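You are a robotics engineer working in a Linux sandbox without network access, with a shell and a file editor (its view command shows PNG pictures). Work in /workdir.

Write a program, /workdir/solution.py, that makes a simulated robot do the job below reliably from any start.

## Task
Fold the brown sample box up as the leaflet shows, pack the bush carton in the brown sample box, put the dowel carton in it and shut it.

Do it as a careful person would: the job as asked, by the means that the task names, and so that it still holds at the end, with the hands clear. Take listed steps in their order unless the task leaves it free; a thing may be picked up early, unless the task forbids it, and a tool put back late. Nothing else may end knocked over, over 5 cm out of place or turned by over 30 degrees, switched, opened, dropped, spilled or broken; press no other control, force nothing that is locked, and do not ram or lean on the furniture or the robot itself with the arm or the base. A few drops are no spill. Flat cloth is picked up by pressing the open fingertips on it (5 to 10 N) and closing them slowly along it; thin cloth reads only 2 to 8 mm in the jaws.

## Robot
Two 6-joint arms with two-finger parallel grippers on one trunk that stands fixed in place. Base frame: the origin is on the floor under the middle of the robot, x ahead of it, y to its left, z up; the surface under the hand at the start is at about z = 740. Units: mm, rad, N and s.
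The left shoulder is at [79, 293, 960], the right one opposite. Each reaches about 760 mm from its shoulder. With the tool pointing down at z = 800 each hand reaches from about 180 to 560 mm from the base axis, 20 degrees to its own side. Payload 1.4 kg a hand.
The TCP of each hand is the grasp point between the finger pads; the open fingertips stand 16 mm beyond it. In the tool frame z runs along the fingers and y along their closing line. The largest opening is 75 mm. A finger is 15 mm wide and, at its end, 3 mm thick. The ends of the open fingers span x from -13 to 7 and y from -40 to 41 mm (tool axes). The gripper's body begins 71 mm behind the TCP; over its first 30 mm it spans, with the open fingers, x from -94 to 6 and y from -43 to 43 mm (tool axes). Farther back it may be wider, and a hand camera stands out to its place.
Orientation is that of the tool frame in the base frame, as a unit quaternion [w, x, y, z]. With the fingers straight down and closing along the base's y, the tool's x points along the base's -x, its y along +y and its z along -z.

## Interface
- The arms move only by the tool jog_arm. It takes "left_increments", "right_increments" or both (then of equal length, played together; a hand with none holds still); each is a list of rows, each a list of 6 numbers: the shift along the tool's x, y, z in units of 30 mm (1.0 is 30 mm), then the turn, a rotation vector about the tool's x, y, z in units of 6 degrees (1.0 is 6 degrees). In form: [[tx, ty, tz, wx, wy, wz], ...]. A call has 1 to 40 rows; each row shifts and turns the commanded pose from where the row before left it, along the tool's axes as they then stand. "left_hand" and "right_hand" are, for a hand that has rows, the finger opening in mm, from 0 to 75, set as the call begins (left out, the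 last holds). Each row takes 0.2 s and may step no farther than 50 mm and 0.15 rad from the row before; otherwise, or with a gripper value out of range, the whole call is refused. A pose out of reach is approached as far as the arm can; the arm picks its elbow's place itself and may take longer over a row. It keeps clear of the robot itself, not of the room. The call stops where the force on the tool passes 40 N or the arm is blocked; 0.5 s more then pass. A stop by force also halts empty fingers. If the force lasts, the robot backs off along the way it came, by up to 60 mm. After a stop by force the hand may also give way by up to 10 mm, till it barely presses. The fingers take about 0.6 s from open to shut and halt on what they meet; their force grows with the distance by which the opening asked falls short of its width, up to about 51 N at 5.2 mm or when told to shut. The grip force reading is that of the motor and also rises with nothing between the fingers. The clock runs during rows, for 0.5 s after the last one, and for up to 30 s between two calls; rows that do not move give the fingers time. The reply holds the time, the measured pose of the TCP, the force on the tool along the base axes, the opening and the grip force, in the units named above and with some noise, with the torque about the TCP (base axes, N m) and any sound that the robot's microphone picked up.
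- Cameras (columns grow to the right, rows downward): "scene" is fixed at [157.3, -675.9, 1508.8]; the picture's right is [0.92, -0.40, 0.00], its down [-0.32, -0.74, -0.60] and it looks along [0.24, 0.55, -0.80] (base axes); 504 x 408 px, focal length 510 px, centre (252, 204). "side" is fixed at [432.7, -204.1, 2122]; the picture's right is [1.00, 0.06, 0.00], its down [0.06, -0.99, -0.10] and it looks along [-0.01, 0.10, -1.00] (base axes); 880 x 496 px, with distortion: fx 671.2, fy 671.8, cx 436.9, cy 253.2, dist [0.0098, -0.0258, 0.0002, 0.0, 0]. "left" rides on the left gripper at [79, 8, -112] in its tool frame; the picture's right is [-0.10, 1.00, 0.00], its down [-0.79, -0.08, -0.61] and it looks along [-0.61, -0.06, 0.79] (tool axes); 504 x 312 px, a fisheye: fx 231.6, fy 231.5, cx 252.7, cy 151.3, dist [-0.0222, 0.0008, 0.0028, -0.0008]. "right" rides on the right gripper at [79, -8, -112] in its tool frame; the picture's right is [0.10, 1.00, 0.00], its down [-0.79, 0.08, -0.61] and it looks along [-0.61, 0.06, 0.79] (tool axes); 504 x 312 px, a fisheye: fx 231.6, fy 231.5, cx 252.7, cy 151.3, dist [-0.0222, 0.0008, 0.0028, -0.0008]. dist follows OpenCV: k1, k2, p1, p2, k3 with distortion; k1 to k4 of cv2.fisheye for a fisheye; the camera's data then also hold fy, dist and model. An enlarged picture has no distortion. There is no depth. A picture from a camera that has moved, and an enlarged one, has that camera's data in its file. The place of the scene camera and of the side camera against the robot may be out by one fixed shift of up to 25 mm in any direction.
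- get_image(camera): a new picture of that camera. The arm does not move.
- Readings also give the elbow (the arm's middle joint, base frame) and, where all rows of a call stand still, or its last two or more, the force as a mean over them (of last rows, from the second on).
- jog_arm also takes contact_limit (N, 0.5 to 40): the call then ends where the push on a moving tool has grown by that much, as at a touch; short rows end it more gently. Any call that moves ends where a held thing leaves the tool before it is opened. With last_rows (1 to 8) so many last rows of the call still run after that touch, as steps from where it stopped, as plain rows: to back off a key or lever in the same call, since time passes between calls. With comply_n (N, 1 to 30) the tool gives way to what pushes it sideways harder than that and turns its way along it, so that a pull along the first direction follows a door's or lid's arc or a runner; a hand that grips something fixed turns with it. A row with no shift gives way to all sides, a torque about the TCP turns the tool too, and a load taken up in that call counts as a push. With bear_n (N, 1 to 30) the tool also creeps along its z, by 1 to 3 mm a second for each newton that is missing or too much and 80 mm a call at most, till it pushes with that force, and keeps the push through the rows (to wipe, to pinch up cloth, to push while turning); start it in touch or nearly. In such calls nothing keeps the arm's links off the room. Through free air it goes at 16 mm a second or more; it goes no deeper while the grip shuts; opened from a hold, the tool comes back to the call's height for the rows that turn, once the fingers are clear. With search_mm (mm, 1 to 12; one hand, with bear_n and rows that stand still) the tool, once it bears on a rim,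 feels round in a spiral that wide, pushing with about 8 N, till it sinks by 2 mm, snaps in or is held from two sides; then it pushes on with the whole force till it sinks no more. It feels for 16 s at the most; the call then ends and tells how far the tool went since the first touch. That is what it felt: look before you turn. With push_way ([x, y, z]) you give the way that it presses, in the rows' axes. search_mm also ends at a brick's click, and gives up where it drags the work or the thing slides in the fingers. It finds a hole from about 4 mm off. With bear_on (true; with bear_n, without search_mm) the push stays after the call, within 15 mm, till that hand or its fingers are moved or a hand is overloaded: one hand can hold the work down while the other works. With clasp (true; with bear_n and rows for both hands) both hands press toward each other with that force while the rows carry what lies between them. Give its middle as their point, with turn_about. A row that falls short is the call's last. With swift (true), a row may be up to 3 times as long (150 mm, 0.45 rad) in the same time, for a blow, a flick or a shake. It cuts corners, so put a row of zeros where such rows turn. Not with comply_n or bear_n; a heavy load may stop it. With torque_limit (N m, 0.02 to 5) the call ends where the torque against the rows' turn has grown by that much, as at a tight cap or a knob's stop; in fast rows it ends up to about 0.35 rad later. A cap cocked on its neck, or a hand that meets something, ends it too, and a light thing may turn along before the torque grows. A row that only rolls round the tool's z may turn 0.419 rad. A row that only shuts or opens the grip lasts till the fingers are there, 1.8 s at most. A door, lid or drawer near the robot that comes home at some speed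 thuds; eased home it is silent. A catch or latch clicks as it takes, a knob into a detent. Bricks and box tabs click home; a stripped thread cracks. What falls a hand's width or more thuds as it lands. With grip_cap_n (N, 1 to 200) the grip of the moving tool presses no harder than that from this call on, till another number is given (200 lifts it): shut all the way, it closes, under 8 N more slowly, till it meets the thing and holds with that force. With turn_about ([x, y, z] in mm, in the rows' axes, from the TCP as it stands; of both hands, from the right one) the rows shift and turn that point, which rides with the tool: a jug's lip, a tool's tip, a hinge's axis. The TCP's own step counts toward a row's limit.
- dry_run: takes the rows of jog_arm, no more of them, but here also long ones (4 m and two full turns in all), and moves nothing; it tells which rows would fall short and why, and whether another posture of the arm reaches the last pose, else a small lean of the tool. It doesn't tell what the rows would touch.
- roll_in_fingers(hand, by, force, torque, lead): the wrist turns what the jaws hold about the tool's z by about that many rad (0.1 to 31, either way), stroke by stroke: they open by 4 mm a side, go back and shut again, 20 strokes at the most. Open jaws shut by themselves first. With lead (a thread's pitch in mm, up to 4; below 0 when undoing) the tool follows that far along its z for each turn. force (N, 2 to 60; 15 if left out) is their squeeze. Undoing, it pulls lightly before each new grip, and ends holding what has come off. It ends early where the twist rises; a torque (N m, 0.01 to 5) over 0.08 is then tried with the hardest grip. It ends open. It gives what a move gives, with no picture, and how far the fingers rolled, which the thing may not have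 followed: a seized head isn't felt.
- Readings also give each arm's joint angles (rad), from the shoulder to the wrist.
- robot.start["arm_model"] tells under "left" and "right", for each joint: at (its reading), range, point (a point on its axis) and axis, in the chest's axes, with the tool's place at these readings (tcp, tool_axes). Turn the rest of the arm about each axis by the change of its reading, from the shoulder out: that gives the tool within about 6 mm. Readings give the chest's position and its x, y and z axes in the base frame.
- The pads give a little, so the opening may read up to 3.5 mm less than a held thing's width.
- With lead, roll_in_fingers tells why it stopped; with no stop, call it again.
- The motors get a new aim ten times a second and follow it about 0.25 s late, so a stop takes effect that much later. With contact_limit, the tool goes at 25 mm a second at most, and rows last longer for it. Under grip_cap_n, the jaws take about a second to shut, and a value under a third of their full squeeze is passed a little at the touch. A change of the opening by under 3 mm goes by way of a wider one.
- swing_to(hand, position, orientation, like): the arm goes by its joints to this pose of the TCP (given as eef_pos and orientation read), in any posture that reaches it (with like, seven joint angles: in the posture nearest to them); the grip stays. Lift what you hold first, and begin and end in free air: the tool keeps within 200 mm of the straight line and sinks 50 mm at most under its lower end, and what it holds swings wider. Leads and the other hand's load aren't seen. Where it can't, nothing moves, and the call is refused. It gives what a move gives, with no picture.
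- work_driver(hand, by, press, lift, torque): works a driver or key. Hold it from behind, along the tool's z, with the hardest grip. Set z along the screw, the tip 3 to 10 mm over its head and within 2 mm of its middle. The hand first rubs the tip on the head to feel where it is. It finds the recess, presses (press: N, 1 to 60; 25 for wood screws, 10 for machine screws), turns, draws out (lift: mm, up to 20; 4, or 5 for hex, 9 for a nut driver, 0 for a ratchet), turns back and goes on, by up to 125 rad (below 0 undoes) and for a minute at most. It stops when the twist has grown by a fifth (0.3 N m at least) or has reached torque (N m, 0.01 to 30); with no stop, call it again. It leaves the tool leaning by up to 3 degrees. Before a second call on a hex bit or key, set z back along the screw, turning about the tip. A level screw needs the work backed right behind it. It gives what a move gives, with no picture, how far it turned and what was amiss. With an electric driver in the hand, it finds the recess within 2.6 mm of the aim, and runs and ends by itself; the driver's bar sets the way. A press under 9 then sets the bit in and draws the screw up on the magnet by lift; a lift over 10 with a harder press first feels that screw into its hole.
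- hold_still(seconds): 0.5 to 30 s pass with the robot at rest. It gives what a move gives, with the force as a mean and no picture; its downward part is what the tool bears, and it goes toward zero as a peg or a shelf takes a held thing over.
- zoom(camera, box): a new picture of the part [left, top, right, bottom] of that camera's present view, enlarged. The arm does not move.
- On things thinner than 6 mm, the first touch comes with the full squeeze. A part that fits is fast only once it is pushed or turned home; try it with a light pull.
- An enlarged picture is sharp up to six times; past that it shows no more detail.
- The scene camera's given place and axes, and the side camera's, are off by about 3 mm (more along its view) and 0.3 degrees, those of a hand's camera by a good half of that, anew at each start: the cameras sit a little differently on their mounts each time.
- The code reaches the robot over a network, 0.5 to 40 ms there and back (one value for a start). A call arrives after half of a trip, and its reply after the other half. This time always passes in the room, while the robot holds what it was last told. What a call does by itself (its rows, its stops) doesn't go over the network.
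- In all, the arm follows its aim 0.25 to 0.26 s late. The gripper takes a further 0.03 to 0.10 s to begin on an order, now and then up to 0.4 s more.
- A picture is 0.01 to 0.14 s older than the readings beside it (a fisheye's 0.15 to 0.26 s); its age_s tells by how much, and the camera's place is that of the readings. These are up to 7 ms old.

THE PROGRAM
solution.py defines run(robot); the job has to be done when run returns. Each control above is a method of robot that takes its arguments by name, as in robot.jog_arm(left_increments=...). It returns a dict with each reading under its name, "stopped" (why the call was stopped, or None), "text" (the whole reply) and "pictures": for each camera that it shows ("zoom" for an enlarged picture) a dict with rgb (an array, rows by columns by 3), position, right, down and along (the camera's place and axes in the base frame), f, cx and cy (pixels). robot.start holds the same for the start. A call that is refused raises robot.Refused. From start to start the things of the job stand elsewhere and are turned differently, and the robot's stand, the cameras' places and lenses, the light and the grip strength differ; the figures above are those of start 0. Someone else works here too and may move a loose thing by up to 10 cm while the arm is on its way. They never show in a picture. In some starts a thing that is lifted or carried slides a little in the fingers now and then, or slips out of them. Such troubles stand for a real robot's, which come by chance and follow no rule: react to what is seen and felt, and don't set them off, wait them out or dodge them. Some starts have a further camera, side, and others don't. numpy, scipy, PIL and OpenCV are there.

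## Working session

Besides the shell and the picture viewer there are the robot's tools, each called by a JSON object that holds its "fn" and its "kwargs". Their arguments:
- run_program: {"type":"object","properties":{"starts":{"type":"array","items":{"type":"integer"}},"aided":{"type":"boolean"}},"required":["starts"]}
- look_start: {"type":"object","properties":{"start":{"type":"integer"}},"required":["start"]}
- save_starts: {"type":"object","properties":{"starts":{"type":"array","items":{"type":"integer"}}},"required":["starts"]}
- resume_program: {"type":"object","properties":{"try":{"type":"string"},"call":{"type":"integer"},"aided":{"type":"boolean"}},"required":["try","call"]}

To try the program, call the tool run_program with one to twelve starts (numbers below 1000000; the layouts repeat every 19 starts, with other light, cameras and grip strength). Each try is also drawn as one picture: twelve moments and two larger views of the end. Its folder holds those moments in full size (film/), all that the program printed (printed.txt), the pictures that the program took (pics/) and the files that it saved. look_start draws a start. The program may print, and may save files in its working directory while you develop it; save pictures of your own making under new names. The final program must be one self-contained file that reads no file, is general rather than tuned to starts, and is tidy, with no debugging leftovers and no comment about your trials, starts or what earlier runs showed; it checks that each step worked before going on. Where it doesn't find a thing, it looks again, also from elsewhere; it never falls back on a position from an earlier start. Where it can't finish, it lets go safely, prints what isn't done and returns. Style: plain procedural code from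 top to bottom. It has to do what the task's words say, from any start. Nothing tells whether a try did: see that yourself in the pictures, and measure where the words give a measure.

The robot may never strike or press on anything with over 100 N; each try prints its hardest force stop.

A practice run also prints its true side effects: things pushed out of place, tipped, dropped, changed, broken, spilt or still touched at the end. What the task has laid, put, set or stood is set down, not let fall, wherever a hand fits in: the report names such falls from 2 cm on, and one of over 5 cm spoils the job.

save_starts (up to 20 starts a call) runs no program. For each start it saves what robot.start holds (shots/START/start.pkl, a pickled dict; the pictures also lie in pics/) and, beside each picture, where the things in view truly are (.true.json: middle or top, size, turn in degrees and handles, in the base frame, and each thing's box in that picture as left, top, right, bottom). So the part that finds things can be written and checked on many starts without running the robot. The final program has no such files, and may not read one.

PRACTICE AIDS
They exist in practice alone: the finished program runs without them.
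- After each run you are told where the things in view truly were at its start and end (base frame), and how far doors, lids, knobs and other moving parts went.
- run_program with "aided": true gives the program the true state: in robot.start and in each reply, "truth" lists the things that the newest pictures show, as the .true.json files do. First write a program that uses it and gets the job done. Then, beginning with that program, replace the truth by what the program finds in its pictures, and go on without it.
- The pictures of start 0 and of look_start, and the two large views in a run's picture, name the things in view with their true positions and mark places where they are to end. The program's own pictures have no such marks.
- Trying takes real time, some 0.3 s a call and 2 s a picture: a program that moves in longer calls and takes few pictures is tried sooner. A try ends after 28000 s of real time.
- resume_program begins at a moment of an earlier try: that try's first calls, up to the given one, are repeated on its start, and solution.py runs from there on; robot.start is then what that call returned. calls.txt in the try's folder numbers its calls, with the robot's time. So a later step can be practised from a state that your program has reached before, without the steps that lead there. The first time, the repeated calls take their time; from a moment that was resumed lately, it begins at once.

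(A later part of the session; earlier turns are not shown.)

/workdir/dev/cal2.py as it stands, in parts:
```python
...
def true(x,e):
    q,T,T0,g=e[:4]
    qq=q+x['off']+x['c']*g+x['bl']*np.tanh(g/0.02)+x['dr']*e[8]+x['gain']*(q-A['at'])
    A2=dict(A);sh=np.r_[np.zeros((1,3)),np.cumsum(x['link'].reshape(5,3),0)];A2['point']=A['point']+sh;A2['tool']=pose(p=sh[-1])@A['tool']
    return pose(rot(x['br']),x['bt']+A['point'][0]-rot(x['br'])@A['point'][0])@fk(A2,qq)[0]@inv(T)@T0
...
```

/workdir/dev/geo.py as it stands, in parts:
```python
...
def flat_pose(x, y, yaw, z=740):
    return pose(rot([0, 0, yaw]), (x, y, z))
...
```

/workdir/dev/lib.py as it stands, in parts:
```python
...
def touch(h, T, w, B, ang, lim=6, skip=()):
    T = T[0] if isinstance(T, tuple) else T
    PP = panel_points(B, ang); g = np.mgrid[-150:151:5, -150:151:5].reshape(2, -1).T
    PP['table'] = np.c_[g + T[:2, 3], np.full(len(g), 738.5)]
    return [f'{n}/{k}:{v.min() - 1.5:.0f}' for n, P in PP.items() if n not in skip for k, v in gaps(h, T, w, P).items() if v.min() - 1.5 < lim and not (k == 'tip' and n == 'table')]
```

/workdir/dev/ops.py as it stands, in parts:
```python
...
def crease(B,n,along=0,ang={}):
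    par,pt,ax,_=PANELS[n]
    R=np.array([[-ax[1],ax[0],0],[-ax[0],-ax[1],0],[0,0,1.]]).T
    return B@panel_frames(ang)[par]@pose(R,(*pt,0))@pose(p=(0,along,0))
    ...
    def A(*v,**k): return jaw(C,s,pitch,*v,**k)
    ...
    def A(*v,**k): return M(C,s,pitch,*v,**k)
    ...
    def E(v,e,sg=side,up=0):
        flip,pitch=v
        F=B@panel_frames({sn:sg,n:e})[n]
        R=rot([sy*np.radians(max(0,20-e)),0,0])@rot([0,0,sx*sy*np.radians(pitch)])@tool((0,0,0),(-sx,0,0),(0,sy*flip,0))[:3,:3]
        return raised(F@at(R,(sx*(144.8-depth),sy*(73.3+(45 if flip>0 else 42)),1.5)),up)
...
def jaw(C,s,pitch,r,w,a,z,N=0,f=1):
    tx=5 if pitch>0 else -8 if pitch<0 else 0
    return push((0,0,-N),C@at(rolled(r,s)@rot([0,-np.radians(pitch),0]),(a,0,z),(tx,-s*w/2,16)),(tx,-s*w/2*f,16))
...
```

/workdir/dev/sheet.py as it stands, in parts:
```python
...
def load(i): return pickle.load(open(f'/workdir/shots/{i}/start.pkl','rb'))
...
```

```bash
cd /workdir; head -60 runs/055_start0/printed.txt | cut -c1-140
```

```text
206 top [395. -18.] 173.1 side+:89 side-:89 fear+:90? fear-:90? bear+:81 bear-:82 front:90 top:81 inner:98 w 0.0 0.0
choose right ((25, 'other'), (-1, 0))
210 bear+ [389.6 -11.8] 176.7 bear+:148 w 0.0 4.2
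214 off [387.7  -9.4] 177.7 bear+:88 w 0.0 20.0
choose right ((-15, 'other'), (1, 10))
218 bear- [392.2  -7.4] 176.0 bear-:150 w 0.0 4.2
222 off [392.1  -6.8] 176.2 bear-:89 w 0.0 20.0
choose right ((64, 'body'), (55, 0, 0, -1))
226 both in [0.2 1.8] out [54.8 -1. ] roll -2.9 w 54.7 G 0.0 F 14 th 0.2
227 grip in [5.9 1.3] out [51.1 -0.7] roll -2.6 w 45.2 G 2.6 F 12 th 0.0
228 grip in [7.  1.3] out [49.9 -0.5] roll -2.5 w 42.9 G 8.0 F 13 th 0.0
229 four in [6.4 1.1] out [49.2  3.8] roll 3.7 w 42.9 G 8.3 F 15 th 5.8
230 lifted in [7.4 2.1] out [47.6  9.2] roll 10.1 w 40.8 G 14.5 F 14 th 12.5
231 lifted in [6.2 3.4] out [44.1 17.9] roll 20.8 w 40.6 G 13.8 F 15 th 23.2
232 lifted in [5.7 4.9] out [38.7 28.7] roll 35.8 w 40.6 G 14.1 F 10 th 38.3
233 lifted in [4.5 4.6] out [26.4 34.8] roll 54.1 w 37.3 G 0.0 F 10 th 16.3
236 let go [394.  -21.5] 174.7 flap:16 w 0.0 70.2
choose right ((62, 'body'), (55, 0, 0, -1))
238 both in [-0.   1.7] out [52.9 -1.4] roll -3.3 w 53.0 G 0.1 F 16 th 16.1
   [239] ['stopped in row 2 (right hand): the held thing left the tool; the commanded pose is now the measured one']
STOP 239 stopped in row 2 (right hand): the held thing left the tool; the commanded pose is now the measured one
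239 grip in [6.2 4.9] out [49.2  2.8] roll -2.8 w 43.0 G 0.1 F 1 th 15.8
240 grip in [8.1 1.8] out [48.  -0.4] roll -3.1 w 40.0 G 0.6 F 14 th 12.3
241 grip in [8.6 1.9] out [47.6 -0.2] roll -3.1 w 39.1 G 14.5 F 15 th 12.5
242 four in [8.5 2.5] out [47.5  5.1] roll 3.9 w 39.1 G 15.0 F 18 th 19.2
243 lifted in [9.3 4.5] out [45.7 11.7] roll 11.1 w 37.1 G 20.0 F 15 th 27.4
244 lifted in [7.4 5.7] out [41.7 19.3] roll 21.7 w 36.9 G 20.0 F 16 th 38.3
245 lifted in [5.7 7.5] out [35.4 29.4] roll 36.4 w 36.9 G 19.5 F 15 th 53.2
246 lifted in [4.  9.1] out [25.  38.3] roll 54.3 w 36.0 G 14.8 F 12 th 71.7
249 let go [394.1 -23.8] 175.0 flap:40 w 0.0 69.9
choose right ((21, 'body'), (55, 0, -220, 1))
251 both in [-4.7  0.3] out [49.7 -3.7] roll -4.1 w 54.6 G 0.1 F 13 th 0.3
252 grip in [ 2.6 -0.7] out [48.6 -3.5] roll -3.5 w 46.1 G 2.7 F 13 th 0.1
253 grip in [ 3.2 -0.8] out [46.4 -3.5] roll -3.7 w 43.3 G 5.0 F 14 th 0.1
254 four in [ 2.3 -0.4] out [45.5  2.5] roll 3.8 w 43.3 G 6.2 F 15 th 7.5
255 lifted in [2.1 0.1] out [42.8  7.5] roll 10.3 w 41.3 G 15.1 F 17 th 14.3
256 lifted in [0.9 0.5] out [39.4 15.4] roll 21.1 w 41.2 G 14.5 F 15 th 25.1
257 lifted in [0.8 1.8] out [34.  26.2] roll 36.3 w 41.2 G 14.7 F 13 th 39.8
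258 lifted in [4.4 2.1] out [26.3 33.6] roll 55.3 w 38.4 G 0.1 F 9 th 22.2
261 let go [396.4 -23.1] 175.0 wing-:22 flap:31 w 0.0 70.3
choose right ((23, 'body'), (55, 0, -220, 1))
263 both in [-6.1  0.6] out [44.8 -3.6] roll -4.7 w 51.1 G 0.1 F 15 th 22.2
   [264] ['stopped in row 2 (right hand): the held thing left the tool; the commanded pose is now the measured one']
STOP 264 stopped in row 2 (right hand): the held thing left the tool; the commanded pose is now the measured one
264 grip in [1.5 3.6] out [45.6  0.6] roll -3.8 w 44.2 G 2.4 F 5 th 23.1
265 grip in [ 3.6 -0. ] out [42.8 -2.8] roll -4.0 w 39.3 G 3.6 F 14 th 23.4
266 four in [ 3. -0.] out [42.2  2.5] roll 3.7 w 39.3 G 3.2 F 16 th 30.8
267 lifted in [1.1 0.4] out [39.1  7.3] roll 10.3 w 38.7 G 19.4 F 17 th 37.9
268 lifted in [-0.4  0.7] out [35.6 14.6] roll 21.1 w 38.6 G 18.5 F 16 th 49.1
269 lifted in [-0.6  0.8] out [30.7 23.5] roll 36.0 w 38.6 G 18.9 F 17 th 63.9
270 lifted in [4.  1.8] out [23.7 30.2] roll 55.2 w 34.6 G 0.2 F 12 th 40.6
273 let go [403.3 -23.7] 174.7 wing-:41 w 0.0 69.5
choose right ((20, 'body'), (65, -15, -220, -1))
276 pinch in [-17.5  11.1] out [10.7 10.7] roll -0.8 w 28.2 G 1.6 F 6 th 47.3
277 over in [-18.2   6.8] out [-15.8  11.8] roll 64.7 w 5.6 G 18.9 F 24 th 147.5
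281 let go [401.1 -21.2] 174.4 wing-:87 w 0.0 45.1
choose right ((9, 'body'), (55, 0, 220, 1))
283 both in [1.1 2.2] out [55.9 -0.8] roll -3.1 w 54.9 G 0.0 F 21 th 0.3
284 grip in [3.9 2.3] out [49.7 -0.3] roll -3.3 w 45.9 G 4.6 F 18 th 0.3
285 four in [4.  1.8] out [49.5  4.7] roll 3.6 w 45.6 G 2.8 F 18 th 7.2
```

```bash
cd /workdir
python3 - <<'E'
import json,glob
for i in (0,3,7,11):
    f=sorted(glob.glob(f'shots/{i}/pics/*.true.json'))
    for g in f:
        d=json.load(open(g)); d=d if isinstance(d,list) else d.get('things',d)
        e=[t for t in d if 'leaflet' in t['name']]
        if e: print(i,{k:v for k,v in e[0].items()});break
E
cd dev; python3 - <<'E'
from ops import *
B=flat_pose(400,-26,np.radians(173));a={'side+':89,'side-':89,'fear+':90,'fear-':90,'bear+':90,'bear-':90,'front':90,'top':81,'inner':98,'wing+':87,'wing-':87}
for s in (1,-1):
  for al in (0,-15,15,-30,30):
    C=crease(B,'flap',al);print(s,al,[touch('right',jaw(C,s,0,r,43,2,1),43,B,{**a,'flap':r},8,('flap','lid')) for r in (0,40)])
a['wing+']=a['wing-']=0
for n,sg in (('wing-',-1),('wing+',1)):
  for s in (1,-1):
   for al in (205,220,235):
    C=crease(B,n,sg*al);print(n,s,al,[touch('right',jaw(C,s,0,r,w,aa,1),w,B,{**a,'flap':50,n:th},8,(n,'lid')) for r,w,aa,th in ((0,55,-2,0),(42,43,2,42),(0,75,-31,38),(30,15,-31,150))])
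E
```

```text
7 {'name': 'box leaflet', 'centre': [666.0, -266.0, 873.0], 'size': [420.0, 193.0, 265.0], 'yaw': -85.0, 'tilt': 0, 'foot_top_z': [740.0, 1005.0], 'box': [5, 185, 151, 337]}
11 {'name': 'box leaflet', 'centre': [669.0, -179.0, 873.0], 'size': [420.0, 193.0, 265.0], 'yaw': -91.0, 'tilt': 0, 'foot_top_z': [740.0, 1005.0], 'box': [7, 181, 147, 327]}
1 0 [[], ['wing+/root:1', 'wing+/body:3']]
1 -15 [[], ['wing+/root:-6', 'wing+/body:3']]
1 15 [[], ['wing+/root:8']]
1 -30 [['wing+/root:8'], ['wing+/root:-12', 'wing+/body:3']]
1 30 [[], []]
-1 0 [[], ['wing-/root:1', 'wing-/body:3']]
-1 -15 [[], ['wing-/root:8']]
-1 15 [[], ['wing-/root:-6', 'wing-/body:3']]
-1 -30 [[], []]
-1 30 [['wing-/root:8'], ['wing-/root:-13', 'wing-/body:3']]
wing- 1 205 [[], [], [], []]
wing- 1 220 [[], ['flap/root:4'], [], []]
wing- 1 235 [[], ['flap/root:-2'], [], ['flap/root:5']]
wing- -1 205 [[], [], [], []]
wing- -1 220 [[], [], [], []]
wing- -1 235 [[], [], [], []]
wing+ 1 205 [[], [], [], []]
wing+ 1 220 [[], [], [], []]
wing+ 1 235 [[], [], [], []]
wing+ -1 205 [[], [], [], []]
wing+ -1 220 [[], ['flap/root:4'], [], []]
wing+ -1 235 [[], ['flap/root:-2', 'flap/tip:8'], [], ['flap/root:5']]
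```

```bash
cd /workdir; wc -l dev/*.py; cat solution.py
```

```text
   28 dev/cal1.py
   34 dev/cal2.py
   27 dev/coll.py
   10 dev/fric.py
   72 dev/geo.py
   30 dev/kin.py
  254 dev/lib.py
   13 dev/m.py
   43 dev/mock.py
  234 dev/ops.py
   16 dev/ortho0.py
   24 dev/reach.py
   13 dev/reach2.py
   16 dev/sheet.py
    8 dev/show.py
   20 dev/t_ear.py
   54 dev/vis0.py
   19 dev/viz.py
  915 total
import sys; sys.path.insert(0,'/workdir/dev')
from ops import *
def run(robot):
  try:
    resume(robot,46,202)
    move(left=raised(S.goal['left'],60));unhold('right')
    h='right';o='left'
    B,ang=box();D=B@at(rot([0,0,-np.pi/2])@rolled(-40,1),(0,-75,57))
    move(left=raised(D,30),grip={o:0});move(left=push((0,0,-14),D),step=10);rep('top')
    ear(h,'bear+',156,side=89);ear(h,'bear-',154,side=89)
    unhold(o);move(left=PARK['left'])
    crease_it(h,'flap',(0,35,-35),46.7,23,(60,55))
    crease_it(h,'wing-',(-220,-205,-235),47.2,80,(65,60,55))
    crease_it(h,'wing+',(220,205,235),47.2,80,(65,60,55))
    grab_front(o)
    sweep_flap(h)
    raise_lid(h,o)
    push_lid(h,[(t,0) for t in (25,35,45)],45,u=125);rep('45')
    push_lid(h,[(t,0) for t in (55,65,75)],45);rep('75')
    push_lid(h,[(85,0),(90,5)],40);rep('90')
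    push_lid(h,[(90,12),(90,18)],35);rep('lid18');look('18')
  finally: save()
```

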